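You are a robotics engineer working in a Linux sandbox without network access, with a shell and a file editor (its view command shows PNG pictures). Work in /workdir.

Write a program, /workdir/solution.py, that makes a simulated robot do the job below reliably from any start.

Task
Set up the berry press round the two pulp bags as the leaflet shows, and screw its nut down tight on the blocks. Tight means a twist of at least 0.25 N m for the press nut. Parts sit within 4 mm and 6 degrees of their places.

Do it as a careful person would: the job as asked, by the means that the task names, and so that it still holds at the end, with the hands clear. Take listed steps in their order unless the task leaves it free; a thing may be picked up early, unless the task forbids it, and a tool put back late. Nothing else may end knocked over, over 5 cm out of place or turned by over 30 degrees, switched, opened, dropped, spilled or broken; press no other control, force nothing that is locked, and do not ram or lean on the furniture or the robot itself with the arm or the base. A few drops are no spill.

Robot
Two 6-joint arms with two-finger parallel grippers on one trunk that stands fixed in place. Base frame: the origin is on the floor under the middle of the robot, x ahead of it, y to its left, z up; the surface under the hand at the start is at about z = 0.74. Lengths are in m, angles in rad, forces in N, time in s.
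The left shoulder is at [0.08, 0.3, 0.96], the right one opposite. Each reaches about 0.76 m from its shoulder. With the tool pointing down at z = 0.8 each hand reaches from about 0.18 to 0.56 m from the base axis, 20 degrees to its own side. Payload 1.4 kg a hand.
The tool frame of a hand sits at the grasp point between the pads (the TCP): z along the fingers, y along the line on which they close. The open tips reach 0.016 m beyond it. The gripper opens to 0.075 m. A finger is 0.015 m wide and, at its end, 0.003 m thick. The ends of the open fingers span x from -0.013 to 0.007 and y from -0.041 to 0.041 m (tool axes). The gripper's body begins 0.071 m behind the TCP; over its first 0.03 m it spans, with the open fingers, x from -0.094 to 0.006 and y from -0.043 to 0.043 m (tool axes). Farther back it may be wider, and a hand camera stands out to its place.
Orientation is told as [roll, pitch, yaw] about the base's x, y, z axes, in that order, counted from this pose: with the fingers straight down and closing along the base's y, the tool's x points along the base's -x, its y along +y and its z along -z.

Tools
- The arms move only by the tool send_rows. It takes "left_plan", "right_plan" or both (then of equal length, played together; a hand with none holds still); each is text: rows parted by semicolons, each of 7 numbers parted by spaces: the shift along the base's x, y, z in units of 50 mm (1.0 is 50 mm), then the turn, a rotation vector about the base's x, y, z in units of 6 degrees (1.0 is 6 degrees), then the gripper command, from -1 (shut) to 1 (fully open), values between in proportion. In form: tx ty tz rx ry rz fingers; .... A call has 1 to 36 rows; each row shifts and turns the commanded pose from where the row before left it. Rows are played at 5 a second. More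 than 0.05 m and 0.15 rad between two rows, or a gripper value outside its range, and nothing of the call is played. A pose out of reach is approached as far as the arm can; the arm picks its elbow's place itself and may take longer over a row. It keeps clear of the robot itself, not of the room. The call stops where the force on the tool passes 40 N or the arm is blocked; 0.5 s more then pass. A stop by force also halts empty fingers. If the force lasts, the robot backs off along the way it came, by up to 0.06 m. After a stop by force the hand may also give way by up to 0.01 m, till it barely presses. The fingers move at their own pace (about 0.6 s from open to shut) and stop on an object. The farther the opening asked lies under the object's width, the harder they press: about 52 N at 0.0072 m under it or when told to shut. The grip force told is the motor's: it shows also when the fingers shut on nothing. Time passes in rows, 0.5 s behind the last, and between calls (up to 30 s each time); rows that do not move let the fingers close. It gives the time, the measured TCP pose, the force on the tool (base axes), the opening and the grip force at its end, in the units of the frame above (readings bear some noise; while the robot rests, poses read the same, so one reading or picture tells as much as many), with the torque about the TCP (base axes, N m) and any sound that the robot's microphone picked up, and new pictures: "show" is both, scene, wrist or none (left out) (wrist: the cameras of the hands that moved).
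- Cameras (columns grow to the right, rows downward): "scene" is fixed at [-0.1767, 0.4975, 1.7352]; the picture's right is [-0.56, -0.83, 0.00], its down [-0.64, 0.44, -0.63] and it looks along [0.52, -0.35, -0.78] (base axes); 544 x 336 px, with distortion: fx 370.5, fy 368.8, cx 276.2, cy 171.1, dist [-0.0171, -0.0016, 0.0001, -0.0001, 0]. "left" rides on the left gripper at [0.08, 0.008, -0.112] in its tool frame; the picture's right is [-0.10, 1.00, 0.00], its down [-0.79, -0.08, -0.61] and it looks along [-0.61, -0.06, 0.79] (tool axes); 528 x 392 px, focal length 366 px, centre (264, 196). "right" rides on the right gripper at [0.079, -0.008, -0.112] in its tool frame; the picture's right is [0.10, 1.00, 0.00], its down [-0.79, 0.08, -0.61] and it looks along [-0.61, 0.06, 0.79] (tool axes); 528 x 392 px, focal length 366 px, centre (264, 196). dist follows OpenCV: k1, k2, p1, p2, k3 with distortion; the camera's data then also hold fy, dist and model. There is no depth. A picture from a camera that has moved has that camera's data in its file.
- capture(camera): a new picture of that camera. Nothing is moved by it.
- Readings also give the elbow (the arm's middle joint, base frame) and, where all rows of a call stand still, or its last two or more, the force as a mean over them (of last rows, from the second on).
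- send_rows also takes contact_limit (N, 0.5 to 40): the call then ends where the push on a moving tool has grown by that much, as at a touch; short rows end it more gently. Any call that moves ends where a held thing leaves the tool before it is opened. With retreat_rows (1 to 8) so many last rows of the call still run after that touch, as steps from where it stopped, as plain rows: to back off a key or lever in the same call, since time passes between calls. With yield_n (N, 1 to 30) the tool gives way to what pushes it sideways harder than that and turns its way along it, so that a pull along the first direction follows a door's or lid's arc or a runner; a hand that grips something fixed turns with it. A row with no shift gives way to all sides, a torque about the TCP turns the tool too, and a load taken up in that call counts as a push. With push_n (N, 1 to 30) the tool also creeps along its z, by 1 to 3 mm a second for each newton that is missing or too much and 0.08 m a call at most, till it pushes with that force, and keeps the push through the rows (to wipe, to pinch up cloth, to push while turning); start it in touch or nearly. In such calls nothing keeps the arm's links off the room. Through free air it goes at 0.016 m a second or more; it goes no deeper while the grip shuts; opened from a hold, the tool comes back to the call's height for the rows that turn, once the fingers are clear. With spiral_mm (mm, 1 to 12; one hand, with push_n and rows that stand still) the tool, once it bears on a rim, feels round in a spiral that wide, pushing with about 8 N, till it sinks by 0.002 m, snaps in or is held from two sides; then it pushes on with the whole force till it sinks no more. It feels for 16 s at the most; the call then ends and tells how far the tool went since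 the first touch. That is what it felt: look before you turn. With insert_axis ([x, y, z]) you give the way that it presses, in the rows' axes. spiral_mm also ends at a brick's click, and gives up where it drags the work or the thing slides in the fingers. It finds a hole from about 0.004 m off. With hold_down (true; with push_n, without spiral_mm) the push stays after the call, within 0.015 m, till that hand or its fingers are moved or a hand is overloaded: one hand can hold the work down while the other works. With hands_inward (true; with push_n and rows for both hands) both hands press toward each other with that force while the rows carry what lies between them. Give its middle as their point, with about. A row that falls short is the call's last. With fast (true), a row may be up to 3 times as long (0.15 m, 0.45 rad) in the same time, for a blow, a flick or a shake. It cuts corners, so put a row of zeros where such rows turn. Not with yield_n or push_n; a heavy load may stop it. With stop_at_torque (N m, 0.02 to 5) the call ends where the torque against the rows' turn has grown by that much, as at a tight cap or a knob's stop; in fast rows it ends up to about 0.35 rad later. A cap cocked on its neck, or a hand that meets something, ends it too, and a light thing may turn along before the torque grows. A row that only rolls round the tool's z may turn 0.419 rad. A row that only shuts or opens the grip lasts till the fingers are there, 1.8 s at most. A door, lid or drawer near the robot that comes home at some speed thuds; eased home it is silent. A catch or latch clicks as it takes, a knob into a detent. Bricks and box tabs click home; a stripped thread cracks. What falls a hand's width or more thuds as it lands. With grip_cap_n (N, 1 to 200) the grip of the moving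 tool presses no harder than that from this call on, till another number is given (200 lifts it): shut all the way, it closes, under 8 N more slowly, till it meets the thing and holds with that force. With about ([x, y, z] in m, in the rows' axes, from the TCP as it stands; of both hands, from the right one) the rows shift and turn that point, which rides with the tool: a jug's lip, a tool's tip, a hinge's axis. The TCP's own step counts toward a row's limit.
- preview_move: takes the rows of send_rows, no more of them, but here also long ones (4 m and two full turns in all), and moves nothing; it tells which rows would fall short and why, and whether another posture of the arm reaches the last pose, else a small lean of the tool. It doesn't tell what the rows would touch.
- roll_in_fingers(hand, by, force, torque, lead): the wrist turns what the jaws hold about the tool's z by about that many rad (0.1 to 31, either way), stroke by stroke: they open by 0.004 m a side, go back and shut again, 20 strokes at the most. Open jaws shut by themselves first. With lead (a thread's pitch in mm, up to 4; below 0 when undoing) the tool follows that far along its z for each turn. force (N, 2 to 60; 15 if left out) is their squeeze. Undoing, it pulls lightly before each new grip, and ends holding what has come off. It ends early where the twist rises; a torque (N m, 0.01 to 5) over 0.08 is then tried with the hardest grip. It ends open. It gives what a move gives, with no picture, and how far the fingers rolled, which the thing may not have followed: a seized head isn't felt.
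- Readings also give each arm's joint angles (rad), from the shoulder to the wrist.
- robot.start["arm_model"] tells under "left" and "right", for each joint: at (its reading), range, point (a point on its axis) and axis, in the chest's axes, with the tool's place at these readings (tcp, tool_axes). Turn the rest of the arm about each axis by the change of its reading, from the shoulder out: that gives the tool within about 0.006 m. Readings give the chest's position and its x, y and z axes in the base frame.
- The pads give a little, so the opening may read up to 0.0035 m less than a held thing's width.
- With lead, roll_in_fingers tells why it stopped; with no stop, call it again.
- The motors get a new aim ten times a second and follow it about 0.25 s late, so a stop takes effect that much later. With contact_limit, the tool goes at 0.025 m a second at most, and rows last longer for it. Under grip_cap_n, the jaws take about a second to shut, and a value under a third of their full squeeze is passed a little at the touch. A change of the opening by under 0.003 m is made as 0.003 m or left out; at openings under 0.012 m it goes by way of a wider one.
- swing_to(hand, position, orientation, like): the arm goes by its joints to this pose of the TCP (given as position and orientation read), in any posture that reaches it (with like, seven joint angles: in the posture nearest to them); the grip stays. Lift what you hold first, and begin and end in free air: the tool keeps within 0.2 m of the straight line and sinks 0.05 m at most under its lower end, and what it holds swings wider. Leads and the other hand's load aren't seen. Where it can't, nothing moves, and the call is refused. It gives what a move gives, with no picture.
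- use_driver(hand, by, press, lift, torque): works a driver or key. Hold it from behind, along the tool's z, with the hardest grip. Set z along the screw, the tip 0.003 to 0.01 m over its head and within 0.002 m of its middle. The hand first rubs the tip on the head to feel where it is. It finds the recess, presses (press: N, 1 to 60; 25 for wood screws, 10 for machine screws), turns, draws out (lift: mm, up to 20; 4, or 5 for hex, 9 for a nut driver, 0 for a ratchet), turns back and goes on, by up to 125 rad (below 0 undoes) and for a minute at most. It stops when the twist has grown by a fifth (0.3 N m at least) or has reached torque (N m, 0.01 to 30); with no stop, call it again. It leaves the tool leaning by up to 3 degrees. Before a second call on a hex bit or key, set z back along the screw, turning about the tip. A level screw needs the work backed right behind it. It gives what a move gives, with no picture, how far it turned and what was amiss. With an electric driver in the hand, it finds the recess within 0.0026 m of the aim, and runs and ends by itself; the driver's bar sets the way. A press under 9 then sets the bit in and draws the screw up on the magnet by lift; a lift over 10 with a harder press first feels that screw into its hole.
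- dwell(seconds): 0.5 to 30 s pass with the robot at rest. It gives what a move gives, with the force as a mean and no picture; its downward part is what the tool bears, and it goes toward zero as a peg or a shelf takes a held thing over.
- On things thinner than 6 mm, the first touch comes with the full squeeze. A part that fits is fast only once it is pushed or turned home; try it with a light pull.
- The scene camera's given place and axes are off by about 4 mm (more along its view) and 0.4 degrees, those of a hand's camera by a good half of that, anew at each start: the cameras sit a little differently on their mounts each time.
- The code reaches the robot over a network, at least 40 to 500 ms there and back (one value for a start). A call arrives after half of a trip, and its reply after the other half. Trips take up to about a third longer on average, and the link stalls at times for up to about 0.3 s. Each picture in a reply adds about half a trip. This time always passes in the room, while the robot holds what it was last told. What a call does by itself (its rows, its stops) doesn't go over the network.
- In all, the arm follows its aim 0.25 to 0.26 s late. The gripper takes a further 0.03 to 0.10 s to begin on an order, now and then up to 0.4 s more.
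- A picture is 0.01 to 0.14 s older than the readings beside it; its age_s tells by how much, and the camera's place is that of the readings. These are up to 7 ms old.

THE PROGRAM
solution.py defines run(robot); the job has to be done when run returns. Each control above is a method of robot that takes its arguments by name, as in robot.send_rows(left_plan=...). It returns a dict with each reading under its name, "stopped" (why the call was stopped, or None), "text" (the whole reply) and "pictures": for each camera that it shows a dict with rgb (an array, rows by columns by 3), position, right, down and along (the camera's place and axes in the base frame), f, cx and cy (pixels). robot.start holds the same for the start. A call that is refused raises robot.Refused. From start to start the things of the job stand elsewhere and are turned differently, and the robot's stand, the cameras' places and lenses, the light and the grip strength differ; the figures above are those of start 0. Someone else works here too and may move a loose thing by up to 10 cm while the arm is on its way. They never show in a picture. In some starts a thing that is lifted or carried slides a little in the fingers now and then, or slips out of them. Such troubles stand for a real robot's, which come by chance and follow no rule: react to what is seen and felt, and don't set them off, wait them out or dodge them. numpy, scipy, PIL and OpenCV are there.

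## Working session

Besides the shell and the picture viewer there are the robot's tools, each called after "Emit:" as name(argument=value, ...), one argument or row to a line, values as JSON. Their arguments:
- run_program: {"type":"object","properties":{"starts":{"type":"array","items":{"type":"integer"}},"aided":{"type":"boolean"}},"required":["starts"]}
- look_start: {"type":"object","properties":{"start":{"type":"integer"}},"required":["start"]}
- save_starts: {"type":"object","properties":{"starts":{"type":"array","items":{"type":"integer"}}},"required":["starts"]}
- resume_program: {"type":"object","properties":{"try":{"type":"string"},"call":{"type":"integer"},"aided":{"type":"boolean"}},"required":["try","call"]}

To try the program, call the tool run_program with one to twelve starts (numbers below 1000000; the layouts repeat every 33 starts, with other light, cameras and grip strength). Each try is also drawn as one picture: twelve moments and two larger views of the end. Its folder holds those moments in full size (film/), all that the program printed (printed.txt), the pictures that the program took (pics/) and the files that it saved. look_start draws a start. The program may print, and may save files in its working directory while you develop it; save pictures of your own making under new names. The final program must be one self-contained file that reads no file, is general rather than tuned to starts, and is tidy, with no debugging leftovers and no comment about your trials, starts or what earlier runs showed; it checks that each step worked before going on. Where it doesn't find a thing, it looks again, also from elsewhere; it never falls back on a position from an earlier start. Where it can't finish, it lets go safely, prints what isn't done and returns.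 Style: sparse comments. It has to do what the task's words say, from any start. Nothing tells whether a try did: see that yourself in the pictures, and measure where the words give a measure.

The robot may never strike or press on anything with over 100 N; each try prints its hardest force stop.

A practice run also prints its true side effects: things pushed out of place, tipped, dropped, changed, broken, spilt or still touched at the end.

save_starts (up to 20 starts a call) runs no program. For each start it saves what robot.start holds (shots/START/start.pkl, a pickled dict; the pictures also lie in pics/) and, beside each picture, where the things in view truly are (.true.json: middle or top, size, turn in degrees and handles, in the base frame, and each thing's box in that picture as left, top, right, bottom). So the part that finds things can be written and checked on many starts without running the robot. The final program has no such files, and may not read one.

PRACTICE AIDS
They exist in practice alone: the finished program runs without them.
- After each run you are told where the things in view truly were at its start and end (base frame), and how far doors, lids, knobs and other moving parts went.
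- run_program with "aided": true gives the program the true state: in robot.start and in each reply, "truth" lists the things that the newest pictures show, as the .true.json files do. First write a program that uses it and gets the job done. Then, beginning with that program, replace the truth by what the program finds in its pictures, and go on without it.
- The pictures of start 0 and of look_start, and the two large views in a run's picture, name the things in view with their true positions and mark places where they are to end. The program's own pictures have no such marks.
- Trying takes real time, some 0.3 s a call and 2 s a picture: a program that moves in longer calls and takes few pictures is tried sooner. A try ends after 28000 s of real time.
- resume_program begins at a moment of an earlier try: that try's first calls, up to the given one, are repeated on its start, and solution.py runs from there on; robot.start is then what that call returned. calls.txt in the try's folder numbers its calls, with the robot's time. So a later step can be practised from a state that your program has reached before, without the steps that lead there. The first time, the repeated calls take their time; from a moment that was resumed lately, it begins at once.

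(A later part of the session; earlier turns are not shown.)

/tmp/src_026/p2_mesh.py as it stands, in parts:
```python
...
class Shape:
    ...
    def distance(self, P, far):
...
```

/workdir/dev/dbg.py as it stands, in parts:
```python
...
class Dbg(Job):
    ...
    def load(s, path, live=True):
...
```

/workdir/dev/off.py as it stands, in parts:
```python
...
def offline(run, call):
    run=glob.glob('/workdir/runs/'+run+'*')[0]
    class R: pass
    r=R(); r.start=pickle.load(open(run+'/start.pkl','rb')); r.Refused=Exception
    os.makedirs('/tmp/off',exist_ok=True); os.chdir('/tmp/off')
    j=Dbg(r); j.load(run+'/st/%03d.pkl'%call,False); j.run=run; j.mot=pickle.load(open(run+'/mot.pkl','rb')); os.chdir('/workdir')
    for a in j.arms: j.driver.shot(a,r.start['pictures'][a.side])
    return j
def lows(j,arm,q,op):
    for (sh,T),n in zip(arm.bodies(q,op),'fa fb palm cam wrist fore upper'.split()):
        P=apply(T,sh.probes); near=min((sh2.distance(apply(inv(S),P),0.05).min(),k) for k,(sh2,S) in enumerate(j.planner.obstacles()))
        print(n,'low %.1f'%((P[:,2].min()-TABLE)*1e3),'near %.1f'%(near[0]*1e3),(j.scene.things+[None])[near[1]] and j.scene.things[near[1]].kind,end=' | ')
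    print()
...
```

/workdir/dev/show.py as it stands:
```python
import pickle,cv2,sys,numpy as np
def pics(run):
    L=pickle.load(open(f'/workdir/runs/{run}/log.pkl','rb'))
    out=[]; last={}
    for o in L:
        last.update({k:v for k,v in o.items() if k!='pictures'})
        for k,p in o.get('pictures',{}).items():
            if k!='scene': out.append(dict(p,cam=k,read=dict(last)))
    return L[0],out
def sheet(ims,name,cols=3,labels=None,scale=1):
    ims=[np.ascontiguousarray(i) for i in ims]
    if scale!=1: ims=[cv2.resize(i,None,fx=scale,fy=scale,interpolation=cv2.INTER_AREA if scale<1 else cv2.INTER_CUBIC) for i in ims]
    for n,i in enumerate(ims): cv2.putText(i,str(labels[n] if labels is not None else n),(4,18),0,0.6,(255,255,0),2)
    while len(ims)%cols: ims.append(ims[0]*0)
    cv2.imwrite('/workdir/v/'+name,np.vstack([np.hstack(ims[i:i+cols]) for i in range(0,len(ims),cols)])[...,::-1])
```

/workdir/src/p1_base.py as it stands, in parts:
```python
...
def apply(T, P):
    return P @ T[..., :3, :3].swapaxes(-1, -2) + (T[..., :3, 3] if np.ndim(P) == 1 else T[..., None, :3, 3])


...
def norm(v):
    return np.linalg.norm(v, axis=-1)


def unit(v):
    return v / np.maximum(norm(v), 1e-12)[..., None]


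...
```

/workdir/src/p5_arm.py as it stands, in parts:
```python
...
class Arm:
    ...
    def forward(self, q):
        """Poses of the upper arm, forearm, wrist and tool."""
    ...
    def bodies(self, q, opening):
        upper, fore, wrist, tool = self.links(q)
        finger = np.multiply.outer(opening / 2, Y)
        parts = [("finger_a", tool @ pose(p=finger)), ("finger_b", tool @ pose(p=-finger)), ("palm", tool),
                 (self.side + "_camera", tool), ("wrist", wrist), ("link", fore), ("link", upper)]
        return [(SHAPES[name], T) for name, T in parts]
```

View /workdir/runs/035_start143/film.png

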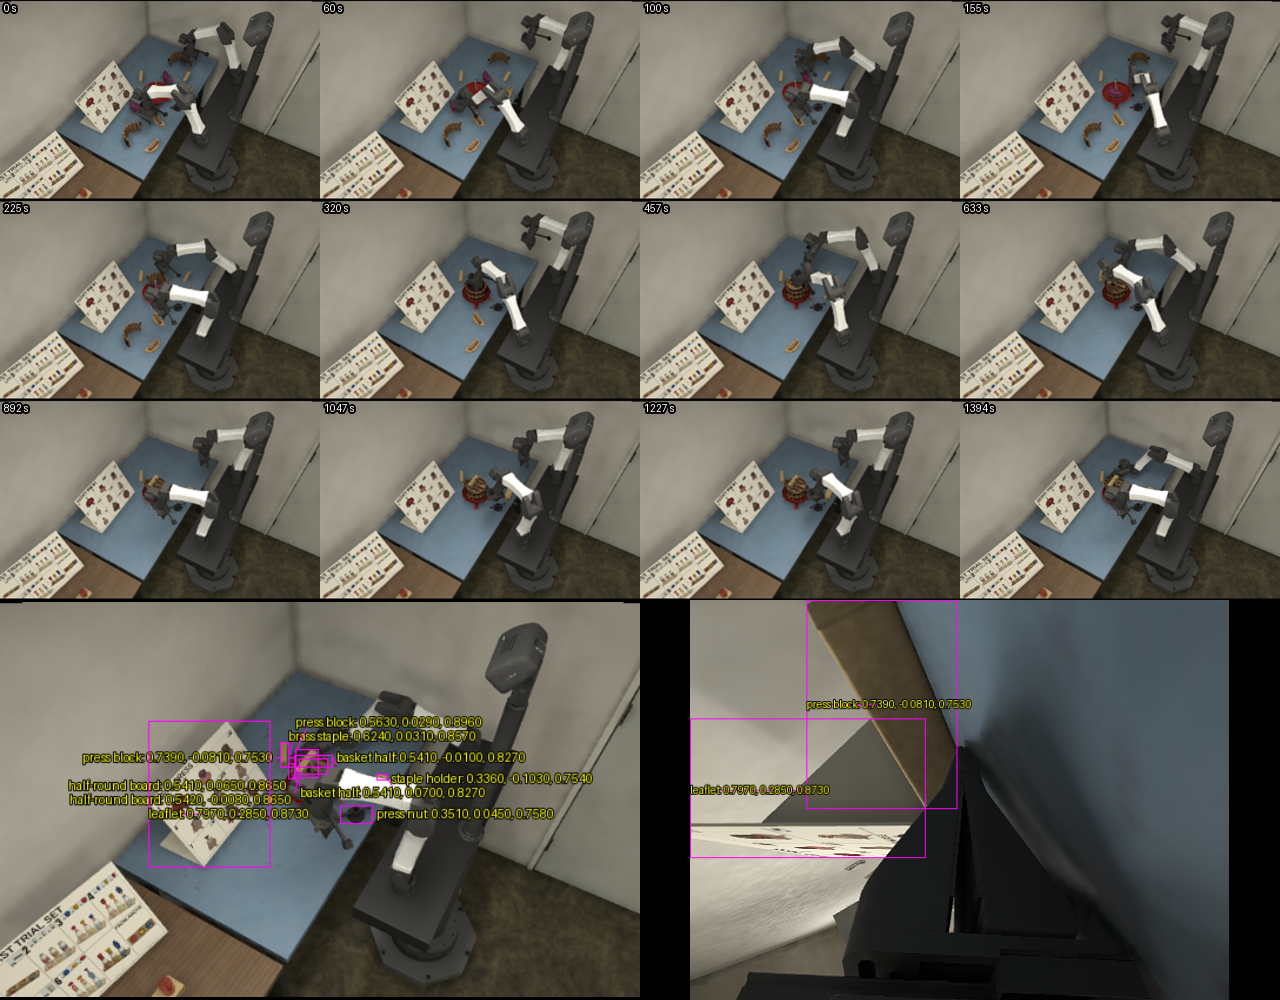

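```bash
cd /workdir && dev/lg.sh 035_start143 269 278 | grep -v trial; echo ...; dev/lg.sh 035_start143 366 376 | grep -v trial; cat src/p5_arm.py src/p6_drive.py
```

```text
c269 see lr block n274 e0.75 c0.92 [0.4 -0.1 -0.1|0.1 -0.5 -0.1] 
c269 RESULT block [-0.4 -1.0 -0.1|0.1 -0.5 -0.2] misfit 0.28
c269 SHOVE block(754,-74,753 y-60 l0)
c270 move l 1 [1.0 -1.0 -1.5|-0.1 -1.0 0.6] F [ 4 -0 2.] op 34.3
c271 move r 2 [2.4 -0.7 2.7|-0.2 -0.0 -0.2] F [ 0 -0 3.] op 0.0
c271 see r block n254 e0.80 c0.87 [1.0 -1.4 -0.0|0.0 -0.0 -0.4] 
c272 move r 4 [0.5 0.5 1.7|-0.1 -0.3 0.2] F [2 0 1.] op 0.0
c273 move r 4 [0.2 1.1 0.4|0.2 -0.4 0.2] F [-10 -3 5.] op 0.0
c274 move r 1 [30.0 11.0 57.9|2.4 -13.6 1.8] F [-6 -1 13.] op 0.0
c276 move r 9 [13.5 5.7 23.7|0.5 -7.1 1.8] F [4 2 1.] op 0.0
c277 move r 4 [-3.1 -1.0 -1.4|0.1 0.1 0.0] F [ 0 0 -5.] op 0.0
c278 move r 4 [-3.2 0.1 -0.9|-0.1 -0.2 0.1] F [ 3 0 -5.] op 0.0
c278 SHOVED True block(581,-174,753 y-60 l0)
c278 FORGET block(581,-174,753 y-60 l0)
c278 SURVEY
...
c366 FOUND [ 0.285 -0.57 0.985 0.64 ] press(544,34,836 y0 l0) leaflet(804,291,873 y-88 l0) bag(547,-1,817 y-87 l1) bag(548,71,816 y86 l1) holder(345,-100,754 y-79 l0) boa
c366 SHOVE block(749,-75,753 y-54 l0)
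c367 move l 1 [0.8 -0.9 -0.7|0.2 -0.1 -0.1] F [-4 -3 -4.] op 0.0
c369 move r 2 [-2.7 0.3 -2.4|0.4 0.5 0.1] F [-10 -2 4.] op 0.0
c369 see r block n231 e0.78 c0.85 [1.6 -1.9 -0.1|0.1 -0.1 -0.1] 
c370 move r 4 [0.9 0.0 1.0|0.4 -0.2 -0.0] F [-7 -2 2.] op 0.0
c371 move r 4 [-1.2 1.1 0.5|0.4 -0.2 0.0] F [-10 -3 4.] op 0.0
c372 move r 1 [29.6 11.6 58.7|2.5 -13.4 1.7] F [ 1 1 12.] op 0.0
c373 TEXT ['stopped in row 20 (right hand): the force on the tool passed its limit at 150 N (the readings are from after the stop); the commanded pose is now the measured
c373 RECOVER the right arm was stopped
c374 TEXT ['stopped in row 5 (right hand): the force on the tool passed its limit at 163 N (the readings are from after the stop); the commanded pose is now the measured 
c374 RECOVER the right arm was stopped
c375 TEXT ['stopped in row 3 (right hand): the force on the tool passed its limit at 65 N (the readings are from after the stop); the commanded pose is now the measured o
c375 RECOVER the right arm was stopped
c376 TEXT ['stopped in row 3 (right hand): the force on the tool passed its limit at 55 N (the readings are from after the stop); the commanded pose is now the measured o
c376 RECOVER the right arm was stopped


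# ---------------------------------------------------------------- the arms

BASE, OFFSET, GAIN, SAG, TOOL, MOUNT, DRIFT = (slice(i, i + 6) for i in range(0, 42, 6))
CALIBRATION_SPREAD = np.r_[[3 * MM] * 3, [0.008] * 3, [0.012] * 6, [0.008] * 6, [0.02] * 6, [3 * MM] * 3, [0.04] * 3,
                           [2.5 * MM] * 3, [0.005] * 3, 0.001, 0.0015, 0.0015, 0.003, 0.003, 0.003]
LEAST_BEND = 0.27
STIFFNESS = np.array([330, 250, 250, 16.5, 16.5, 10])
WEIGHT = dict(bag=2.8, half=1.4, staple=0.4, board=0.5, block=0.4, nut=2.0)


class Arm:
    """Kinematics of one arm, as it reads itself and as it truly stands (by the calibration found so far)."""

    def __init__(self, start, side):
        model, joints = start["arm_model"][side], [0, 1, 3, 4, 5, 6]
        self.side, self.sign = side, 1 if side == "left" else -1
        self.limits, self.home = np.array(model["range"])[joints], np.array(model["at"])[joints]
        p, roll = np.array(model["point"])[joints], np.array(model["axis"][6])
        wrist = p[5] + roll * ((p[4] - p[5]) @ roll)
        self.foot = np.r_[p[0, :2], p[1, 2]] + start["chest position"]
        self.lengths = norm(p[1, :2] - p[0, :2]), norm(p[2] - p[1]), norm(p[3] - p[2]), norm(wrist - p[3])
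        self.straight = self.home[2] - math.acos(unit(p[2] - p[1]) @ unit(p[3] - p[2]))
        self.wrist = np.array(model["tool_axes"]) @ (wrist - model["tcp"])
        self.limits[2, 0], self.limits[4] = self.straight + LEAST_BEND, (0.25, math.pi - 0.25)
        self.calibration = np.zeros(42)
        self.update(start)
        self.camera = inv(self.read) @ camera_pose(start["pictures"][side])
        self.command, self.bias, self.adrift, self.asked = self.q.copy(), np.zeros(6), 0.0, self.opening
        self.load = self.view = None

    def own(self, q):
        """This arm's version of a posture given for the left arm."""
        return np.array(q) if self.sign > 0 else np.multiply(q, (-1, 1, 1, 1, -1, -1)) + (0, 0, 0, 0, math.pi, 0)

    def update(self, reply):
        R = Rotation.from_euler("xyz", reply[self.side + "_orientation"]).as_matrix() @ DOWN
        self.read = pose(R, reply[self.side + "_position"])
        self.q, self.opening = self.inverse(self.read), reply[self.side + "_opening"]

    def forward(self, q):
        """Poses of the upper arm, forearm, wrist and tool."""
        q1, q2, q3, q4, q5, q6 = np.moveaxis(q, -1, 0)
        yaw = turn(UP, q1)
        upper, fore, wrist = (yaw @ turn(Y, a) for a in (q2, q2 + q3 - self.straight, q2 + q3 + q4 - math.pi))
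        tool = wrist @ turn(X, math.pi / 2 - q5) @ turn(UP, -q6) @ DOWN
        steps = np.array([yaw[..., 0], upper[..., 2], fore[..., 2], -wrist[..., 2]])
        p = self.foot + np.cumsum((steps.T * self.lengths).T, 0)
        return np.array([pose(upper, p[0]), pose(fore, p[1]), pose(wrist, p[3]), pose(tool, p[3] - tool @ self.wrist)])

    def inverse(self, T, least_bend=0.0):
        out, upper, fore, drop = self.lengths
        w = apply(T, self.wrist) - self.foot
        q1 = np.arctan2(w[..., 1], w[..., 0])
        M = turn(UP, -q1) @ T[..., :3, :3] @ DOWN
        pitch = np.arctan2(M[..., 0, 2], M[..., 2, 2])
        r, z = norm(w[..., :2]) - out + drop * np.sin(pitch), w[..., 2] + drop * np.cos(pitch)
        bend = np.arccos(np.clip((r * r + z * z - upper ** 2 - fore ** 2) / (2 * upper * fore), -1, math.cos(least_bend)))
        q2, q3 = np.arctan2(r, z) - np.arctan2(fore * np.sin(bend), upper + fore * np.cos(bend)), bend + self.straight
        return np.stack([q1, q2, q3, pitch + math.pi - q2 - q3, np.arccos(np.clip(-M[..., 1, 2], -1, 1)),
                         -np.arctan2(M[..., 1, 0], M[..., 1, 1])], -1)

    def misreading(self, q, c):
        upper, fore, wrist, tool = self.forward(q)
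        weight = apply(tool, np.array([-0.044, 0, -0.08]))
        lever = [np.cross(F[..., :3, k], weight - F[..., :3, 3])[..., 2] for F, k in ((upper, 1), (fore, 1), (wrist, 1), (wrist, 0))]
        lever = np.stack([0 * lever[0]] + lever + [0.1 * tool[..., 2, 1]], -1)
        return c[..., OFFSET] + c[..., DRIFT] + c[..., GAIN] * (q - self.home) + c[..., SAG] * lever

    def ends(self, c):
        return nudged(pose(p=self.foot), c[..., BASE]) @ pose(p=-self.foot), nudged(pose(), c[..., TOOL])

    def links(self, q, c=None):
        c = self.calibration if c is None else c
        base, tool = self.ends(c)
        links = base @ self.forward(q + self.misreading(q, c))
        links[3] = links[3] @ tool
        return links

    def hand(self, q=None):
        return self.links(self.q if q is None else q)[3]

    def eye(self, q, c=None):
        c = self.calibration if c is None else c
        return self.links(q, c)[3] @ nudged(self.camera, c[..., MOUNT])

    def reach(self, T):
        """The joint readings at which the hand truly has pose T."""
        base, tool = self.ends(self.calibration)
        q = self.inverse(inv(base) @ T @ inv(tool), 0.1)
        return q - self.misreading(q - self.misreading(q, self.calibration), self.calibration)

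    def give(self, q, point, force):
        """How far the joints give way to a downward force at a point of the tool."""
        height = apply(self.forward(q[..., None, :] + np.vstack([np.zeros(6), np.eye(6) * 1e-5]))[3], point)[..., 2]
        return force * (height[..., :1] - height[..., 1:]) * 1e5 / STIFFNESS

    def sag(self, q):
        return self.give(q, apply(self.load.T, self.load.shape.centre), WEIGHT[self.load.kind]) if self.load else 0.0

    def slack(self, q):
        return np.minimum(q - self.limits[:, 0], self.limits[:, 1] - q).min(-1)

    def raised(self, q, rise, pull=0.0, least_bend=LEAST_BEND + 0.04):
        """The posture with the hand that much higher and nearer to the shoulder, as far as the joints allow."""
        shift = rise * UP - pull * np.array([math.cos(q[0]), math.sin(q[0]), 0])
        return np.clip(self.inverse(shifted(self.forward(q)[3], shift), least_bend), self.limits[:, 0] + 0.04, self.limits[:, 1] - 0.04)

    def bodies(self, q, opening):
        upper, fore, wrist, tool = self.links(q)
        finger = np.multiply.outer(opening / 2, Y)
        parts = [("finger_a", tool @ pose(p=finger)), ("finger_b", tool @ pose(p=-finger)), ("palm", tool),
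                 (self.side + "_camera", tool), ("wrist", wrist), ("link", fore), ("link", upper)]
        return [(SHAPES[name], T) for name, T in parts]


# ---------------------------------------------------------------- moving

WIDEST = 0.075
STICTION = np.array([1.4, 3.2, 1.5, 8.8, 8, 9.6]) * 1e-3


class Shot:
    """A wrist picture, with how both arms stood when it was taken."""

    def __init__(self, arm, view, arms):
        self.arm, self.view = arm, view
        self.stance = {a: (a.q.copy(), a.opening) for a in arms}
        self.eye = arm.eye(arm.q)


class Driver:
    """Plays joint paths as rows, leading each joint by what its friction takes away."""

    def __init__(self, robot):
        self.robot = robot
        self.arms = [Arm(robot.start, side) for side in SIDES]
        self.tone = {arm: table_tone(robot.start["pictures"][arm.side]["rgb"]) for arm in self.arms}

    def shot(self, arm, picture):
        tone = self.tone[arm]
        self.tone[arm] = tone + (table_tone(picture["rgb"], tone) - tone) * (0.4, 0.4, 1)
        arm.view = View(picture, self.tone[arm])
        return Shot(arm, arm.view, self.arms)

    def capture(self, arm):
        return self.shot(arm, self.robot.capture(camera=arm.side)["pictures"][arm.side])

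    def paced(self, arm, corners, pace, origin=None):
        """Joint positions, one a row, from the origin (or where the arm is) through the corners, easing in and out."""
        corners = np.vstack([arm.q if origin is None else origin, corners])
        fine = np.vstack([np.linspace(a, b, 8, endpoint=False) for a, b in zip(corners, corners[1:])] + [corners[-1]])
        tool = arm.forward(fine)[3]
        step = gap(tool[:-1], tool[1:])
        effort = np.max([norm(step[:, :3]), norm(step[:, 3:]) * 0.28, np.abs(np.diff(fine, axis=0)).max(1) * 0.28], 0)
        along = np.r_[0, np.cumsum(effort + 1e-9)]
        count = math.ceil(along[-1] / pace)
        speed = np.minimum(np.minimum(np.arange(count + 2), np.arange(count + 2)[::-1]) + 1, 3) if count > 2 else np.ones(count)
        at = np.cumsum(speed) / speed.sum() * along[-1]
        return np.array([np.interp(at, along, column) for column in fine.T]).T

    def play(self, paths, hold=2, free=True, look=False, **options):
        """Returns the reply, with "halted" telling whether the paths were cut short, and the pictures as "shots".

        What a free move misses by is learned: after a halt as an error in the commanded pose, else as the joints' bias.
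        """
        length, commands = max(map(len, paths.values())) + hold, {}
        for arm, path in paths.items():
            before = np.vstack([[arm.q] * 4, path])[:len(path)]
            lead = STICTION * np.tanh((path - before) / (0.55 * STICTION + 0.001)) - arm.bias - arm.sag(path)
            command = np.clip(arm.inverse(arm.forward(path + lead)[3], LEAST_BEND + 0.005), arm.limits[:, 0] + 0.005, arm.limits[:, 1] - 0.005)
            commands[arm] = command[np.minimum(np.arange(length), len(path) - 1)]
        reply = self.send(commands, look, **options)
        for arm, path in paths.items():
            if free and not reply["halted"]:
                error = arm.q - path[-1]
                arm.command = arm.command + arm.adrift * error
                arm.bias = np.clip(arm.bias + 0.5 * (1 - arm.adrift) * error, -0.03, 0.03)
                arm.adrift *= 0.6
        return reply

    def send(self, commands, look=False, **options):
        rows = {}
        for arm, command in commands.items():
            tool = arm.forward(np.vstack([arm.command, command]))[3]
            rows[arm] = gap(tool[:-1], tool[1:])
        split = np.max([np.ceil(np.maximum(norm(r[:, :3]) / 0.049, norm(r[:, 3:]) / 0.148) + 1e-9) for r in rows.values()], 0)
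        for arm, r in rows.items():
            r = np.repeat(r / split[:, None], split.astype(int), 0) / np.repeat([0.05, 6 * DEG], 3)
            rows[arm] = [" ".join("%.5f" % v for v in [*row, 2 * arm.asked / WIDEST - 1]) for row in r]
        for first in range(0, int(split.sum()), 36):
            plans = {arm.side + "_plan": ";".join(r[first:first + 36]) for arm, r in rows.items()}
            show = "wrist" if look and first + 36 >= split.sum() else "none"
            try:
                reply = dict(self.robot.send_rows(show=show, **plans, **options))
            except self.robot.Refused as refusal:
                raise Setback(f"a move was refused: {refusal}")
            reply["halted"] = bool(reply["stopped"]) or "out of reach" in reply["text"]
            if reply["halted"]:
                break
        for arm in self.arms:
            arm.update(reply)
        for arm, command in commands.items():
            arm.command, arm.adrift = (arm.q, 1.0) if reply["halted"] else (command[-1], arm.adrift)
        pictures = reply.get("pictures") or {}
        reply["shots"] = [self.shot(arm, pictures[arm.side]) if arm.side in pictures else self.capture(arm)
                          for arm in commands if look]
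        return reply

    def jaws(self, arm, opening, rows=2, **options):
        arm.asked = min(opening, WIDEST)
        return self.send({arm: np.array([arm.command] * rows)}, **options)
```

```bash
cd /workdir && export OMP_NUM_THREADS=1 OPENBLAS_NUM_THREADS=1; cat dev/off.py | head -30; cat > /tmp/a.py <<'E'
exec(open('/workdir/dev/lib.py').read())
run='035_start143'
st=pickle.load(open(f'/workdir/runs/{run}/start.pkl','rb')); arm=Arm(st,'right')
print(arm.straight, arm.limits.T)
for m in pickle.load(open(f'/workdir/runs/{run}/mot.pkl','rb')):
    if m['side']=='right' and (271<=m['n']<=278 or 370<=m['n']<=388):
        print(m['n'],len(m['cmd']),'q',m['q'],'cmd',m['cmd'][-1],'tip',np.round(apply(arm.forward(m['q'])[3],TIP)*1e3),'F',m['F'])
E
python3 /tmp/a.py; grep -h "SHOVE " -A400 runs/0{1,2,3}*/log.txt 2>/dev/null >/dev/null; for f in runs/0{1,2,3}*/log.txt; do n=$(grep -c " SHOVE " $f); [ $n -gt 0 ] && echo $f $(grep " SHOVE " $f | sed -E 's/.*SHOVE //' | head -8); done | cut -c1-260
```

```text
exec(open('/workdir/dev/dbg.py').read())
def offline(run, call):
    run=glob.glob('/workdir/runs/'+run+'*')[0]
    class R: pass
    r=R(); r.start=pickle.load(open(run+'/start.pkl','rb')); r.Refused=Exception
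    os.makedirs('/tmp/off',exist_ok=True); os.chdir('/tmp/off')
    j=Dbg(r); j.load(run+'/st/%03d.pkl'%call,False); j.run=run; j.mot=pickle.load(open(run+'/mot.pkl','rb')); os.chdir('/workdir')
    for a in j.arms: j.driver.shot(a,r.start['pictures'][a.side])
    return j
def lows(j,arm,q,op):
    for (sh,T),n in zip(arm.bodies(q,op),'fa fb palm cam wrist fore upper'.split()):
        P=apply(T,sh.probes); near=min((sh2.distance(apply(inv(S),P),0.05).min(),k) for k,(sh2,S) in enumerate(j.planner.obstacles()))
        print(n,'low %.1f'%((P[:,2].min()-TABLE)*1e3),'near %.1f'%(near[0]*1e3),(j.scene.things+[None])[near[1]] and j.scene.things[near[1]].kind,end=' | ')
    print()
def stance(j,n):
    for m in j.mot:
        if m['n']<=n: j.arms[m['side']=='right'].q=m['q']
def shot_at(j,n,side,op=None):
    stance(j,n); arm=j.arms[side=='right']
    if op is not None: arm.opening=op
    pic=dict(pickle.load(open(j.run+'/start.pkl','rb'))['pictures'][side]); pic['rgb']=cv2.imread(j.run+'/ov/%03d_%s_raw.jpg'%(n,side))[...,::-1].copy()
    j.driver.shot(arm,pic); j.driver.shot(arm,pic)
    return j.driver.shot(arm,pic)
def zoom(j,sh,t,z,size=440):
    u,v=sh.view.project(apply(inv(sh.arm.eye(sh.stance[sh.arm][0])),t.middle()))
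    return cv2.getRectSubPix(picture(j.scene,sh,z),(size,size),(u*z,v*z))
0.24030580896367315 [[-2.583 -1.536  0.51  -1.536  0.25  -2.059]
 [ 3.019  2.059  3.054  1.536  2.892  2.059]]
271 35 q [ 0.285  1.332  0.879 -0.12   1.2   -1.834] cmd [ 0.285  1.33   0.903 -0.147  1.197 -1.834] tip [762. -70. 806.] F [0.03, 0.26, 2.51]
272 5 q [ 0.285  1.331  0.897 -0.138  1.202 -1.835] cmd [ 0.284  1.328  0.911 -0.154  1.208 -1.824] tip [761. -70. 803.] F [2.65, 0.8, 1.05]
273 11 q [ 0.286  1.439  0.841 -0.196  1.201 -1.831] cmd [ 0.285  1.437  0.851 -0.202  1.205 -1.824] tip [761. -70. 764.] F [-10.53, -3.41, 4.4]
274 21 q [ 0.285  1.463  0.844 -0.236  1.201 -1.827] cmd [ 0.284  1.481  0.865 -0.034  1.215 -1.774] tip [760. -70. 754.] F [-5.81, -1.36, 13.54]
276 65 q [ 0.16   0.951  2.134 -0.887  1.093 -1.882] cmd [ 0.158  0.949  2.142 -0.792  1.102 -1.857] tip [ 569. -173.  734.] F [4.28, 2.5, -0.08]
277 5 q [ 0.159  0.914  2.159 -0.875  1.09  -1.882] cmd [ 0.16   0.907  2.16  -0.861  1.092 -1.88 ] tip [ 566. -174.  743.] F [1.44, 0.54, -4.58]
278 10 q [ 0.16   0.754  2.214 -0.772  1.091 -1.883] cmd [ 0.158  0.749  2.212 -0.754  1.09  -1.879] tip [ 563. -174.  784.] F [2.42, 0.6, -4.45]
370 5 q [ 0.284  1.312  0.946 -0.172  1.199 -1.824] cmd [ 0.288  1.322  0.932 -0.151  1.211 -1.832] tip [757. -72. 802.] F [-8.45, -2.32, 2.79]
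371 11 q [ 0.287  1.408  0.91  -0.235  1.2   -1.823] cmd [ 0.29   1.425  0.879 -0.215  1.21  -1.83 ] tip [755. -70. 763.] F [-9.76, -2.93, 4.46]
372 21 q [ 0.286  1.436  0.899 -0.264  1.2   -1.822] cmd [ 0.29   1.468  0.891 -0.048  1.218 -1.774] tip [755. -71. 755.] F [1.1, 0.69, 11.39]
373 63 q [ 0.255  1.304  1.241 -0.447  1.112 -1.695] cmd [ 0.162  0.956  2.135 -0.792  1.105 -1.858] tip [714. -89. 737.] F [13.1, 0.6, 0.3]
374 10 q [ 0.247  1.305  1.245 -0.476  1.086 -1.623] cmd [ 0.255  1.186  1.298 -0.379  1.112 -1.695] tip [714. -90. 738.] F [29.2, 6.1, -5.4]
375 10 q [ 0.245  1.305  1.239 -0.47   1.075 -1.591] cmd [ 0.247  1.187  1.303 -0.409  1.086 -1.623] tip [714. -90. 739.] F [30.3, 5.8, -6.0]
376 10 q [ 0.243  1.305  1.233 -0.463  1.068 -1.569] cmd [ 0.245  1.187  1.296 -0.402  1.075 -1.591] tip [714. -90. 738.] F [27.4, 5.2, -4.7]
377 10 q [ 0.242  1.306  1.232 -0.466  1.063 -1.55 ] cmd [ 0.243  1.188  1.29  -0.395  1.068 -1.569] tip [714. -90. 739.] F [27.9, 4.4, -4.3]
378 10 q [ 0.24   1.306  1.226 -0.46   1.058 -1.527] cmd [ 0.242  1.189  1.288 -0.398  1.063 -1.55 ] tip [714. -90. 739.] F [25.2, 4.5, -3.9]
379 10 q [ 0.24   1.306  1.225 -0.459  1.057 -1.508] cmd [ 0.24   1.189  1.283 -0.392  1.058 -1.527] tip [714. -90. 739.] F [24.7, 4.6, -4.0]
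380 10 q [ 0.239  1.306  1.222 -0.459  1.055 -1.492] cmd [ 0.24   1.189  1.281 -0.391  1.057 -1.508] tip [715. -90. 739.] F [24.3, 5.6, -4.5]
381 10 q [ 0.238  1.306  1.223 -0.463  1.054 -1.481] cmd [ 0.239  1.19   1.278 -0.391  1.055 -1.492] tip [715. -90. 739.] F [25.7, 5.0, -4.7]
382 10 q [ 0.238  1.31   1.233 -0.497  1.06  -1.463] cmd [ 0.238  1.189  1.279 -0.395  1.054 -1.481] tip [715. -91. 739.] F [26.7, 5.6, -4.6]
383 10 q [ 0.235  1.311  1.25  -0.524  1.064 -1.449] cmd [ 0.238  1.192  1.291 -0.43   1.06  -1.463] tip [714. -94. 737.] F [35.1, 8.5, -9.1]
384 10 q [ 0.236  1.313  1.235 -0.514  1.058 -1.423] cmd [ 0.235  1.191  1.31  -0.458  1.064 -1.449] tip [715. -92. 739.] F [26.3, 6.3, -4.6]
385 10 q [ 0.235  1.312  1.242 -0.529  1.063 -1.409] cmd [ 0.236  1.194  1.294 -0.447  1.058 -1.423] tip [715. -93. 739.] F [33.2, 7.9, -6.3]
386 10 q [ 0.237  1.315  1.236 -0.527  1.061 -1.392] cmd [ 0.235  1.193  1.302 -0.463  1.063 -1.409] tip [715. -92. 738.] F [25.9, 5.5, -3.5]
387 10 q [ 0.237  1.312  1.242 -0.535  1.069 -1.378] cmd [ 0.237  1.196  1.296 -0.461  1.061 -1.392] tip [715. -93. 739.] F [31.9, 7.1, -3.9]
388 26 q [ 0.236  1.312  1.241 -0.535  1.07  -1.365] cmd [-0.201 -0.083  1.712  1.369  1.4   -0.6  ] tip [716. -93. 739.] F [34.1, 8.2, -5.4]
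runs/023_start35/log.txt staple(401,-270,766 y96 l1) staple(393,-204,766 y96 l1) staple(401,-270,766 y96 l1) staple(393,-204,766 y96 l1) staple(401,-270,766 y96 l1) staple(393,-204,766 y96 l1) staple(401,-270,766 y96 l1) staple(393,-204,766 y96 l1)
runs/024_start22/log.txt bag(603,-138,771 y18 l0) bag(560,-151,766 y-160 l91) bag(521,-170,766 y-164 l91) bag(550,-168,766 y-26 l92) bag(582,-171,766 y-32 l91) bag(551,-168,766 y-9 l93) bag(550,-167,766 y-145 l91) bag(516,-175,766 y-148 l91)
runs/024_start27/log.txt bag(685,-63,771 y174 l0) bag(684,-63,771 y174 l0) bag(684,-63,771 y174 l0) bag(684,-63,771 y174 l0) bag(683,-63,771 y174 l0)
runs/025_start12/log.txt bag(689,-209,771 y-21 l0)
runs/025_start21/log.txt block(744,-136,753 y-60 l0) block(742,-139,753 y-60 l0) block(742,-141,753 y-57 l0) block(735,-148,753 y-54 l0)
runs/025_start26/log.txt bag(692,-232,771 y-2 l0)
runs/026_start100/log.txt half(736,-384,775 y157 l90) half(736,-384,775 y155 l90) half(736,-384,775 y154 l90)
runs/026_start109/log.txt bag(618,-160,771 y179 l0) bag(626,-196,772 y173 l1) bag(641,-203,772 y162 l2)
runs/026_start110/log.txt block(754,-75,753 y-60 l0) block(741,-29,753 y-59 l1) block(741,-29,753 y-59 l0) block(741,-29,753 y-59 l0)
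runs/026_start112/log.txt block(612,-92,753 y-18 l0)
runs/026_start121/log.txt bag(602,-138,771 y18 l0) bag(589,-230,771 y19 l0)
runs/026_start126/log.txt bag(685,-64,771 y174 l0)
runs/033_start215/log.txt staple(696,-25,743 y-97 l86) staple(696,-25,743 y-97 l85) staple(695,-25,743 y-97 l85) staple(687,-105,744 y95 l89) staple(688,-106,744 y-85 l89) staple(694,-104,743 y-82 l85) staple(700,-102,743 y-80 l86) staple(700,-99,744 y-74 l89)
runs/033_start217/log.txt staple(384,-146,743 y-82 l85)
runs/034_start218/log.txt bag(628,117,766 y-139 l90) bag(564,208,766 y96 l92) bag(696,127,766 y68 l91)
runs/034_start227/log.txt staple(717,-191,744 y-104 l89)
runs/035_start137/log.txt bag(501,77,766 y35 l93)
runs/035_start143/log.txt block(754,-74,753 y-60 l0) block(753,-74,753 y-59 l0) block(752,-75,753 y-61 l0) block(750,-76,753 y-56 l0) block(749,-76,753 y-56 l0) block(748,-76,753 y-55 l0) block(749,-75,753 y-54 l0)
runs/035_start99/log.txt bag(420,149,772 y-25 l73)
```

```bash
cd /workdir && cat > /tmp/b.py <<'E'
import glob,re
for f in sorted(glob.glob('/workdir/runs/02[4-9]*/log.txt')+glob.glob('/workdir/runs/03*/log.txt')):
    L=open(f).read().split('\n')
    for i,l in enumerate(L):
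        if ' SHOVE ' in l:
            j=i+1
            while j<len(L) and 'SHOVED' not in L[j] and 'RECOVER' not in L[j]: j+=1
            if j>=len(L) or 'True' not in L[j]: continue
            seg=L[i:j]; one=[s for s in seg if re.search(r'move . 1 ',s)]
            nine=[s for s in seg if re.search(r'move . 9 ',s)]
            top=False
            if one:
                v=re.findall(r'-?\d+\.\d',one[-1].split('[')[1]); top=float(v[2])>8
            k=j
            while k<len(L) and 'FOUND' not in L[k]: k+=1
            kind=l.split()[-3].split('(')[0]
            after=re.findall(kind+r'\([^)]*\)',L[k]) if k<len(L) else ''
            print(f.split('/')[3],l.split('SHOVE ')[1],'TOP' if top else 'side','plan',L[j].split('True ')[1][len(kind):],'got',after[-1][len(kind):] if after else '')
E
python3 /tmp/b.py
```

```text
024_start22 bag(560,-151,766 y-160 l91) side plan (521,-170,766 y-164 l91) got (550,-168,766 y-26 l92)
024_start22 bag(550,-168,766 y-26 l92) side plan (582,-171,766 y-32 l91) got (551,-168,766 y-9 l93)
024_start22 bag(550,-167,766 y-145 l91) side plan (516,-175,766 y-148 l91) got (543,-179,766 y-173 l91)
024_start22 bag(537,-181,766 y-169 l91) side plan (499,-191,766 y-155 l90) got (524,-189,766 y-154 l91)
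024_start22 bag(524,-189,766 y-154 l91) side plan (491,-196,766 y-131 l90) got (520,-192,766 y-2 l93)
024_start22 bag(524,-190,766 y-140 l90) side plan (486,-202,766 y-137 l90) got 
025_start12 bag(689,-209,771 y-21 l0) TOP plan (590,-308,771 y-21 l0) got (601,-289,771 y-26 l0)
025_start21 block(744,-136,753 y-60 l0) TOP plan (603,-278,753 y-60 l0) got (742,-139,753 y-60 l0)
025_start21 block(742,-139,753 y-60 l0) TOP plan (601,-280,753 y-60 l0) got (742,-141,753 y-57 l0)
025_start21 block(742,-141,753 y-57 l0) TOP plan (601,-282,753 y-57 l0) got (735,-148,753 y-54 l0)
025_start21 block(735,-148,753 y-54 l0) TOP plan (542,-199,753 y-54 l0) got (547,-198,753 y-54 l1)
025_start26 bag(692,-232,771 y-2 l0) side plan (717,-262,771 y-38 l0) got (726,-249,771 y-51 l0)
026_start109 bag(618,-160,771 y179 l0) side plan (613,-192,771 y164 l0) got (626,-196,772 y173 l1)
026_start109 bag(626,-196,772 y173 l1) side plan (636,-205,772 y161 l1) got (635,-205,772 y162 l1)
026_start109 bag(641,-203,772 y162 l2) side plan (641,-223,772 y159 l2) got (644,-219,772 y155 l2)
026_start110 block(754,-75,753 y-60 l0) side plan (738,-41,753 y-48 l0) got (741,-29,753 y-59 l1)
026_start112 block(612,-92,753 y-18 l0) TOP plan (525,-142,753 y-17 l0) got (535,-136,753 y-18 l0)
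026_start121 bag(602,-138,771 y18 l0) TOP plan (571,-254,771 y18 l0) got (589,-230,771 y19 l0)
026_start121 bag(589,-230,771 y19 l0) side plan (584,-246,771 y28 l0) got (587,-248,772 y32 l1)
026_start126 bag(685,-64,771 y174 l0) TOP plan (595,-219,771 y174 l0) got (601,-196,772 y171 l1)
033_start215 staple(695,-25,743 y-97 l85) TOP plan (695,-125,743 y-97 l85) got (687,-105,744 y95 l89)
033_start215 staple(687,-105,744 y95 l89) TOP plan (587,-105,744 y95 l89) got (688,-106,744 y-85 l89)
033_start215 staple(688,-106,744 y-85 l89) TOP plan (602,-156,744 y-85 l89) got (694,-104,743 y-82 l85)
033_start215 staple(694,-104,743 y-82 l85) TOP plan (590,-164,743 y-82 l85) got (700,-102,743 y-80 l86)
033_start215 staple(700,-102,743 y-80 l86) TOP plan (629,-172,743 y-80 l86) got (700,-99,744 y-74 l89)
033_start215 staple(700,-99,744 y-74 l89) TOP plan (579,-169,744 y-74 l89) got (701,-98,744 y-72 l88)
033_start215 staple(701,-98,744 y-73 l88) TOP plan (580,-168,744 y-73 l88) got (701,-97,745 y-72 l89)
033_start215 staple(701,-97,745 y-72 l89) TOP plan (615,-147,745 y-72 l89) got (702,-97,744 y-72 l90)
033_start215 staple(702,-97,744 y-72 l90) TOP plan (599,-157,744 y-72 l90) got (703,-96,744 y-71 l89)
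033_start215 staple(703,-96,744 y-71 l89) TOP plan (723,-96,744 y-71 l89) got (700,-96,744 y-68 l88)
033_start215 staple(700,-96,744 y-68 l88) TOP plan (579,-166,744 y-68 l88) got (700,-95,744 y-67 l88)
033_start215 staple(700,-95,744 y-67 l88) TOP plan (596,-155,744 y-67 l88) got (702,-94,744 y-66 l89)
033_start215 staple(702,-94,744 y-66 l89) TOP plan (580,-164,744 y-66 l89) got (703,-95,743 y-70 l85)
033_start215 staple(703,-95,743 y-70 l85) TOP plan (576,-223,743 y-70 l85) got (702,-93,745 y-65 l89)
033_start215 staple(702,-93,745 y-65 l89) TOP plan (633,-133,745 y-65 l89) got (703,-93,744 y-64 l89)
033_start215 staple(703,-93,744 y-64 l89) TOP plan (742,-82,744 y-64 l89) got (744,-82,744 y-64 l89)
033_start217 staple(384,-146,743 y-82 l85) TOP plan (334,-59,743 y-82 l85) got (348,-87,744 y-80 l87)
034_start218 bag(628,117,766 y-139 l90) side plan (657,63,766 y176 l90) got (647,71,766 y152 l91)
034_start218 bag(564,208,766 y96 l92) side plan (655,114,766 y24 l92) got (696,127,766 y68 l91)
034_start218 bag(696,127,766 y68 l91) TOP plan (649,-47,766 y68 l91) got (635,5,773 y-154 l89)
034_start227 staple(717,-191,744 y-104 l89) TOP plan (557,-191,744 y-104 l89) got (560,-195,745 y-104 l90)
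035_start143 block(754,-74,753 y-60 l0) TOP plan (581,-174,753 y-60 l0) got (753,-74,753 y-59 l0)
035_start143 block(753,-74,753 y-59 l0) TOP plan (580,-174,753 y-59 l0) got (752,-75,753 y-61 l0)
035_start143 block(752,-75,753 y-61 l0) TOP plan (579,-175,753 y-61 l0) got (750,-76,753 y-56 l0)
035_start143 block(750,-76,753 y-56 l0) TOP plan (577,-176,753 y-56 l0) got (749,-76,753 y-56 l0)
035_start143 block(749,-76,753 y-56 l0) TOP plan (576,-176,753 y-56 l0) got (748,-76,753 y-55 l0)
035_start143 block(748,-76,753 y-55 l0) TOP plan (575,-176,753 y-56 l0) got (749,-75,753 y-54 l0)
```

```bash
cd /workdir && export OMP_NUM_THREADS=1 OPENBLAS_NUM_THREADS=1; cat > /tmp/b.py <<'E'
exec(open('/workdir/dev/lib.py').read())
import re,os
for f in sorted(glob.glob('/workdir/runs/02[4-9]*/log.txt')+glob.glob('/workdir/runs/03*/log.txt')):
    L=open(f).read().split('\n'); d=os.path.dirname(f); mot=None
    for i,l in enumerate(L):
        if ' SHOVE ' in l:
            j=i+1
            while j<len(L) and 'SHOVED' not in L[j] and 'RECOVER' not in L[j]: j+=1
            if j>=len(L) or 'True' not in L[j]: continue
            seg=L[i:j]; one=[s for s in seg if re.search(r'move . 1 ',s)]
            if not one or float(re.findall(r'-?\d+\.\d',one[-1].split('[')[1])[2])<8: continue
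            k=j
            while k<len(L) and 'FOUND' not in L[k]: k+=1
            kind=l.split()[-3].split('(')[0]
            after=re.findall(kind+r'\(([^)]*)\)',L[k])
            if mot is None: mot=pickle.load(open(d+'/mot.pkl','rb')); st=pickle.load(open(d+'/start.pkl','rb'))
            n=int(one[-1].split()[0][1:]); m=[m for m in mot if m['n']==n][0]; arm=Arm(st,m['side'])
            R=arm.forward(m['q'])[3][:3,:3]
            p=lambda s:np.array([float(x) for x in s.split('(')[-1].split(' ')[0].split(',')])
            a,b,c=p(l),p(L[j]),p(after[-1]); way=unit(b-a)
            print(f.split('/')[3][3:],kind,'up in tool',np.round(R[2],2),'way in tool',np.round(way@R,2),'F',np.round(m['F']),'moved %.2f'%((c-a)@way/norm(b-a)))
E
python3 /tmp/b.py; grep -n "finger" src/p3_shapes.py | head; sed -n 76,108p src/p3_shapes.py
```

```text
_start12 bag up in tool [ 0.03 -0.65 -0.76] way in tool [ 0.61  0.61 -0.51] F [-5. -1. 13.] moved 0.85
_start21 block up in tool [-0.06  0.93 -0.37] way in tool [-0.15 -0.38 -0.91] F [ 5.  0. 11.] moved 0.02
_start21 block up in tool [-0.05  0.92 -0.38] way in tool [-0.14 -0.39 -0.91] F [-4. -0. 13.] moved 0.01
_start21 block up in tool [-0.05  0.92 -0.38] way in tool [-0.14 -0.38 -0.91] F [-5. -0. 14.] moved 0.05
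_start21 block up in tool [-0.06  0.93 -0.37] way in tool [ 0.43 -0.31 -0.85] F [ 4.  0. 11.] moved 0.97
_start112 block up in tool [ 0.    0.56 -0.83] way in tool [ 0.26 -0.8  -0.54] F [ 1. -2. 18.] moved 0.88
_start121 bag up in tool [-0.34 -0.36 -0.87] way in tool [ 0.92 -0.34 -0.21] F [-6. -1. 23.] moved 0.77
_start126 bag up in tool [ 0.05 -0.74 -0.67] way in tool [ 0.7   0.5  -0.51] F [-1. -1. 14.] moved 0.87
_start215 staple up in tool [-0.53 -0.59 -0.61] way in tool [ 0.82 -0.16 -0.56] F [ 2.  1. 13.] moved 0.80
_start215 staple up in tool [-0.02  0.86 -0.51] way in tool [ 0.71 -0.35 -0.61] F [-0. -1. 14.] moved -0.01
_start215 staple up in tool [-0.    0.79 -0.62] way in tool [ 0.24 -0.6  -0.76] F [-6. -3. 16.] moved -0.06
_start215 staple up in tool [-0.02  0.8  -0.6 ] way in tool [ 0.26 -0.57 -0.78] F [-3. -1. 13.] moved -0.05
_start215 staple up in tool [-0.02  0.81 -0.58] way in tool [-0.   -0.58 -0.81] F [ 3. -1. 13.] moved -0.02
_start215 staple up in tool [-0.03  0.79 -0.61] way in tool [ 0.19 -0.6  -0.78] F [-3. -2. 14.] moved -0.01
_start215 staple up in tool [-0.01  0.79 -0.61] way in tool [ 0.22 -0.6  -0.77] F [ 2. -2. 14.] moved -0.00
_start215 staple up in tool [-0.03  0.87 -0.49] way in tool [ 0.23 -0.47 -0.85] F [ 1. -1. 13.] moved -0.01
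_start215 staple up in tool [-0.03  0.87 -0.5 ] way in tool [ 0.24 -0.48 -0.85] F [-1. -2. 13.] moved -0.01
_start215 staple up in tool [-0.04  0.87 -0.49] way in tool [-0.7   0.32  0.63] F [-5. -2. 15.] moved -0.15
_start215 staple up in tool [-0.02  0.81 -0.59] way in tool [ 0.22 -0.57 -0.79] F [ 0. -1. 14.] moved -0.00
_start215 staple up in tool [-0.04  0.87 -0.48] way in tool [ 0.22 -0.46 -0.86] F [-4. -2. 15.] moved -0.02
_start215 staple up in tool [-0.03  0.87 -0.49] way in tool [ 0.22 -0.47 -0.86] F [-3. -1. 14.] moved -0.00
_start215 staple up in tool [ 0.    0.81 -0.59] way in tool [-0.04 -0.59 -0.81] F [ 3. -1. 14.] moved -0.00
_start215 staple up in tool [-0.03  0.87 -0.48] way in tool [ 0.24 -0.46 -0.85] F [ 1. -1. 13.] moved -0.01
_start215 staple up in tool [ 0.06  0.67 -0.74] way in tool [0.37 0.67 0.64] F [-3. -1. 18.] moved 1.05
_start217 staple up in tool [-0.13  0.12 -0.99] way in tool [0.25 0.96 0.08] F [ 0. -1. 28.] moved 0.69
_start218 bag up in tool [-0.01 -0.7  -0.71] way in tool [ 0.99 -0.11  0.09] F [-4.  1.  7.] moved 0.74
_start227 staple up in tool [-0.03  0.67 -0.74] way in tool [ 0.3  -0.7  -0.65] F [-2. -1. 17.] moved 0.98
_start143 block up in tool [ 0.05 -0.89 -0.45] way in tool [-0.2   0.43 -0.88] F [-6. -1. 14.] moved 0.00
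_start143 block up in tool [ 0.05 -0.89 -0.45] way in tool [-0.2   0.43 -0.88] F [-5. -1. 13.] moved 0.01
_start143 block up in tool [ 0.05 -0.89 -0.45] way in tool [-0.2   0.43 -0.88] F [-2. -1. 13.] moved 0.01
_start143 block up in tool [ 0.06 -0.89 -0.45] way in tool [-0.2   0.43 -0.88] F [-1. -0. 12.] moved 0.00
_start143 block up in tool [ 0.05 -0.89 -0.45] way in tool [-0.2   0.43 -0.88] F [-5. -1. 13.] moved 0.00
_start143 block up in tool [ 0.05 -0.89 -0.45] way in tool [-0.2   0.43 -0.88] F [-1. -0. 12.] moved -0.01
77:def finger_solids(sign):
104:    finger_a=finger_solids(1), finger_b=finger_solids(-1), palm=palm_solids(),

def finger_solids(sign):
    rings = [(16, 7.5, -3, 0.2, 2), (6, 7.5, -12, 0, 4), (-12, 7.5, -25, 0.5, 7), (-40, 8, -52, 2.5, 18),
             (-53, 8.5, -74, 3.6, 23), (-62, 8.5, -92, 3.8, 23)]
    yield np.array([[(a, c, z), (a, d, z), (b, d, z), (b, c, z)] for z, a, b, c, d in rings]) * (1, sign, 1), DARK
    yield box(-92, 9, -36, 24, -72, -60) * (1, sign, 1), UNSEEN


def palm_solids():
    yield box(-94, 6, -44, 44, -88, -71), UNSEEN
    yield box(-92, -70, -16, 16, -112, -88), UNSEEN
    yield moved(lathe([(30, -192), (30, -88)], 12), (-44, 0, 0)), UNSEEN


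def camera_solids(sign):
    yield moved(box(-16, 80, -4, 4, -126, -118), degrees=(0, 0, sign * 5)), UNSEEN
    yield moved(moved(box(-11, 11, -11, 11, -11, 11), degrees=(0, -37.7, 0)), (88, 0, -122), (0, 0, sign * 5.7)), UNSEEN


def wrist_solids():
    yield moved(lathe([(33, 30), (33, 90)], 12), degrees=(0, 90, 0)), UNSEEN
    yield box(-35, 50, -38, 38, 30, 105), UNSEEN


SHAPES = {name: Shape(solids) for name, solids in dict(
    press=press_solids(), bag=bag_solids(), half=half_solids(), board=board_solids(), staple=staple_solids(),
    nut=nut_solids(), block=[(box(-54.8, 54.8, -12.8, 12.8, 0.5, 25.8), WOOD)], holder=holder_solids(False),
    loaded_holder=holder_solids(True), leaflet=leaflet_solids(),
    finger_a=finger_solids(1), finger_b=finger_solids(-1), palm=palm_solids(),
    left_camera=camera_solids(1), right_camera=camera_solids(-1), wrist=wrist_solids(),
    link=[(lathe([(42, -35), (42, 50), (34, 90), (34, 250)], 10), UNSEEN)],
    shelf=[(box(-80, 160, -430, 430, 830, 890), UNSEEN)]).items()}
SHELF = SHAPES["shelf"], pose()
```

```bash
cd /workdir && export OMP_NUM_THREADS=1 OPENBLAS_NUM_THREADS=1; ls runs/035_start143/st | tr '\n' ' '; cat > /tmp/a.py <<'E'
exec(open('/workdir/dev/off.py').read())
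j=offline('035_start143',366); arm=j.arms[1]
for m in j.mot:
    if m['side']=='right' and 372<=m['n']<=375 or m['n']==388:
        print(m['n'],end=' '); lows(j,arm,m['q'],0.0)
m=[m for m in j.mot if m['n']==373][0]
for q in m['cmd'][::8]: lows(j,arm,q,0.0)
for m in j.mot:
    if m['n']==373:
        for (sh,T),n in zip(arm.bodies(m['q'],0.0),'fa fb palm cam wrist fore upper'.split()):
            P=apply(T,sh.probes); t=j.scene.things[0]; d=t.shape.distance(apply(inv(t.T),P),0.05); print(n,d.min(),sh.probes[d.argmin()]*1e3,apply(inv(t.T),P[d.argmin()])*1e3)
E
python3 /tmp/a.py
```

```text
006.pkl 025.pkl 043.pkl 064.pkl 083.pkl 103.pkl 123.pkl 139.pkl 156.pkl 173.pkl 195.pkl 221.pkl 243.pkl 269.pkl 285.pkl 302.pkl 318.pkl 334.pkl 350.pkl 366.pkl 388.pkl tour006.pkl tour285.pkl tour302.pkl tour318.pkl tour334.pkl tour350.pkl tour366.pkl 372 fa low 17.6 near 0.5 block | fb low 18.9 near 0.3 block | palm low 16.3 near 17.1 press | cam low 61.8 near 50.0 press | wrist low 77.9 near 50.0 press | fore low 100.8 near 50.0 press | upper low 174.7 near 24.7 None | 
373 fa low -0.5 near 14.5 press | fb low 1.0 near 14.5 press | palm low -1.0 near 15.1 press | cam low 30.4 near 50.0 press | wrist low 69.4 near 50.0 press | fore low 97.4 near 50.0 press | upper low 171.2 near 21.3 None | 
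374 fa low 0.5 near 17.0 press | fb low 0.3 near 16.7 press | palm low -1.9 near 17.3 press | cam low 22.9 near 50.0 press | wrist low 68.3 near 50.0 press | fore low 96.0 near 50.0 press | upper low 171.3 near 21.4 None | 
375 fa low 0.8 near 17.2 press | fb low 0.6 near 16.8 press | palm low -1.6 near 17.5 press | cam low 20.2 near 50.0 press | wrist low 69.7 near 50.0 press | fore low 97.1 near 50.0 press | upper low 171.3 near 21.4 None | 
388 fa low 0.9 near 17.8 press | fb low -1.5 near 16.5 press | palm low -3.5 near 16.6 press | cam low -0.9 near 50.0 press | wrist low 67.7 near 50.0 press | fore low 93.9 near 50.0 press | upper low 171.4 near 21.5 None | 
fa low -50.9 near 17.3 press | fb low -49.6 near 17.7 press | palm low -30.6 near 13.1 press | cam low 7.3 near 50.0 press | wrist low 59.8 near 50.0 press | fore low 87.4 near 50.0 press | upper low 175.6 near 25.6 None | 
fa low -41.2 near 11.8 press | fb low -39.8 near 14.1 press | palm low -23.4 near 9.9 press | cam low 15.2 near 50.0 press | wrist low 64.2 near 50.0 press | fore low 93.2 near 50.0 press | upper low 173.2 near 23.3 None | 
fa low -39.4 near 9.4 press | fb low -38.0 near 12.2 press | palm low -21.8 near 8.1 press | cam low 16.7 near 50.0 press | wrist low 65.7 near 50.0 press | fore low 96.9 near 50.0 press | upper low 171.3 near 21.4 None | 
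fa low -37.4 near 9.4 press | fb low -35.9 near 14.6 press | palm low -20.0 near 10.2 press | cam low 18.4 near 50.0 press | wrist low 67.4 near 50.0 press | fore low 101.0 near 50.0 press | upper low 169.7 near 20.1 None | 
fa low -35.1 near 15.0 press | fb low -33.7 near 21.7 press | palm low -18.1 near 18.8 press | cam low 20.3 near 50.0 press | wrist low 69.2 near 50.0 press | fore low 105.5 near 50.0 press | upper low 168.4 near 18.8 None | 
fa low -32.6 near 28.4 press | fb low -31.2 near 35.1 press | palm low -16.0 near 33.2 press | cam low 22.2 near 50.0 press | wrist low 71.2 near 50.0 press | fore low 110.5 near 50.0 press | upper low 167.5 near 17.5 None | 
fa low -30.0 near 48.8 press | fb low -28.5 near 50.0 press | palm low -13.8 near 50.0 press | cam low 24.3 near 50.0 press | wrist low 73.3 near 50.0 press | fore low 116.0 near 50.0 press | upper low 166.8 near 17.0 None | 
fa low -27.3 near 50.0 press | fb low -25.8 near 50.0 press | palm low -11.6 near 50.0 press | cam low 26.3 near 50.0 press | wrist low 75.5 near 50.0 press | fore low 121.8 near 50.0 press | upper low 166.4 near 16.5 None | 
fa 0.014494591761105414 [-92.  -6. -60.] [  61.451 -101.982   54.667]
fb 0.014515503977890224 [-92.   0. -60.] [  58.923 -102.98    49.318]
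palm 0.015078430365171796 [-94.     -0.936 -71.   ] [  50.961 -108.339   55.13 ]
cam 0.05 [ -16.288   -2.59  -126.   ] [  65.939 -201.583   67.301]
wrist 0.05 [-35. -38.  30.] [ -10.475 -250.188   69.664]
fore 0.05 [-38.435 -10.972 -35.   ] [-222.01  -274.763  340.866]
upper 0.05 [-38.435 -10.972 -35.   ] [-510.86  -348.212  248.22 ]
```

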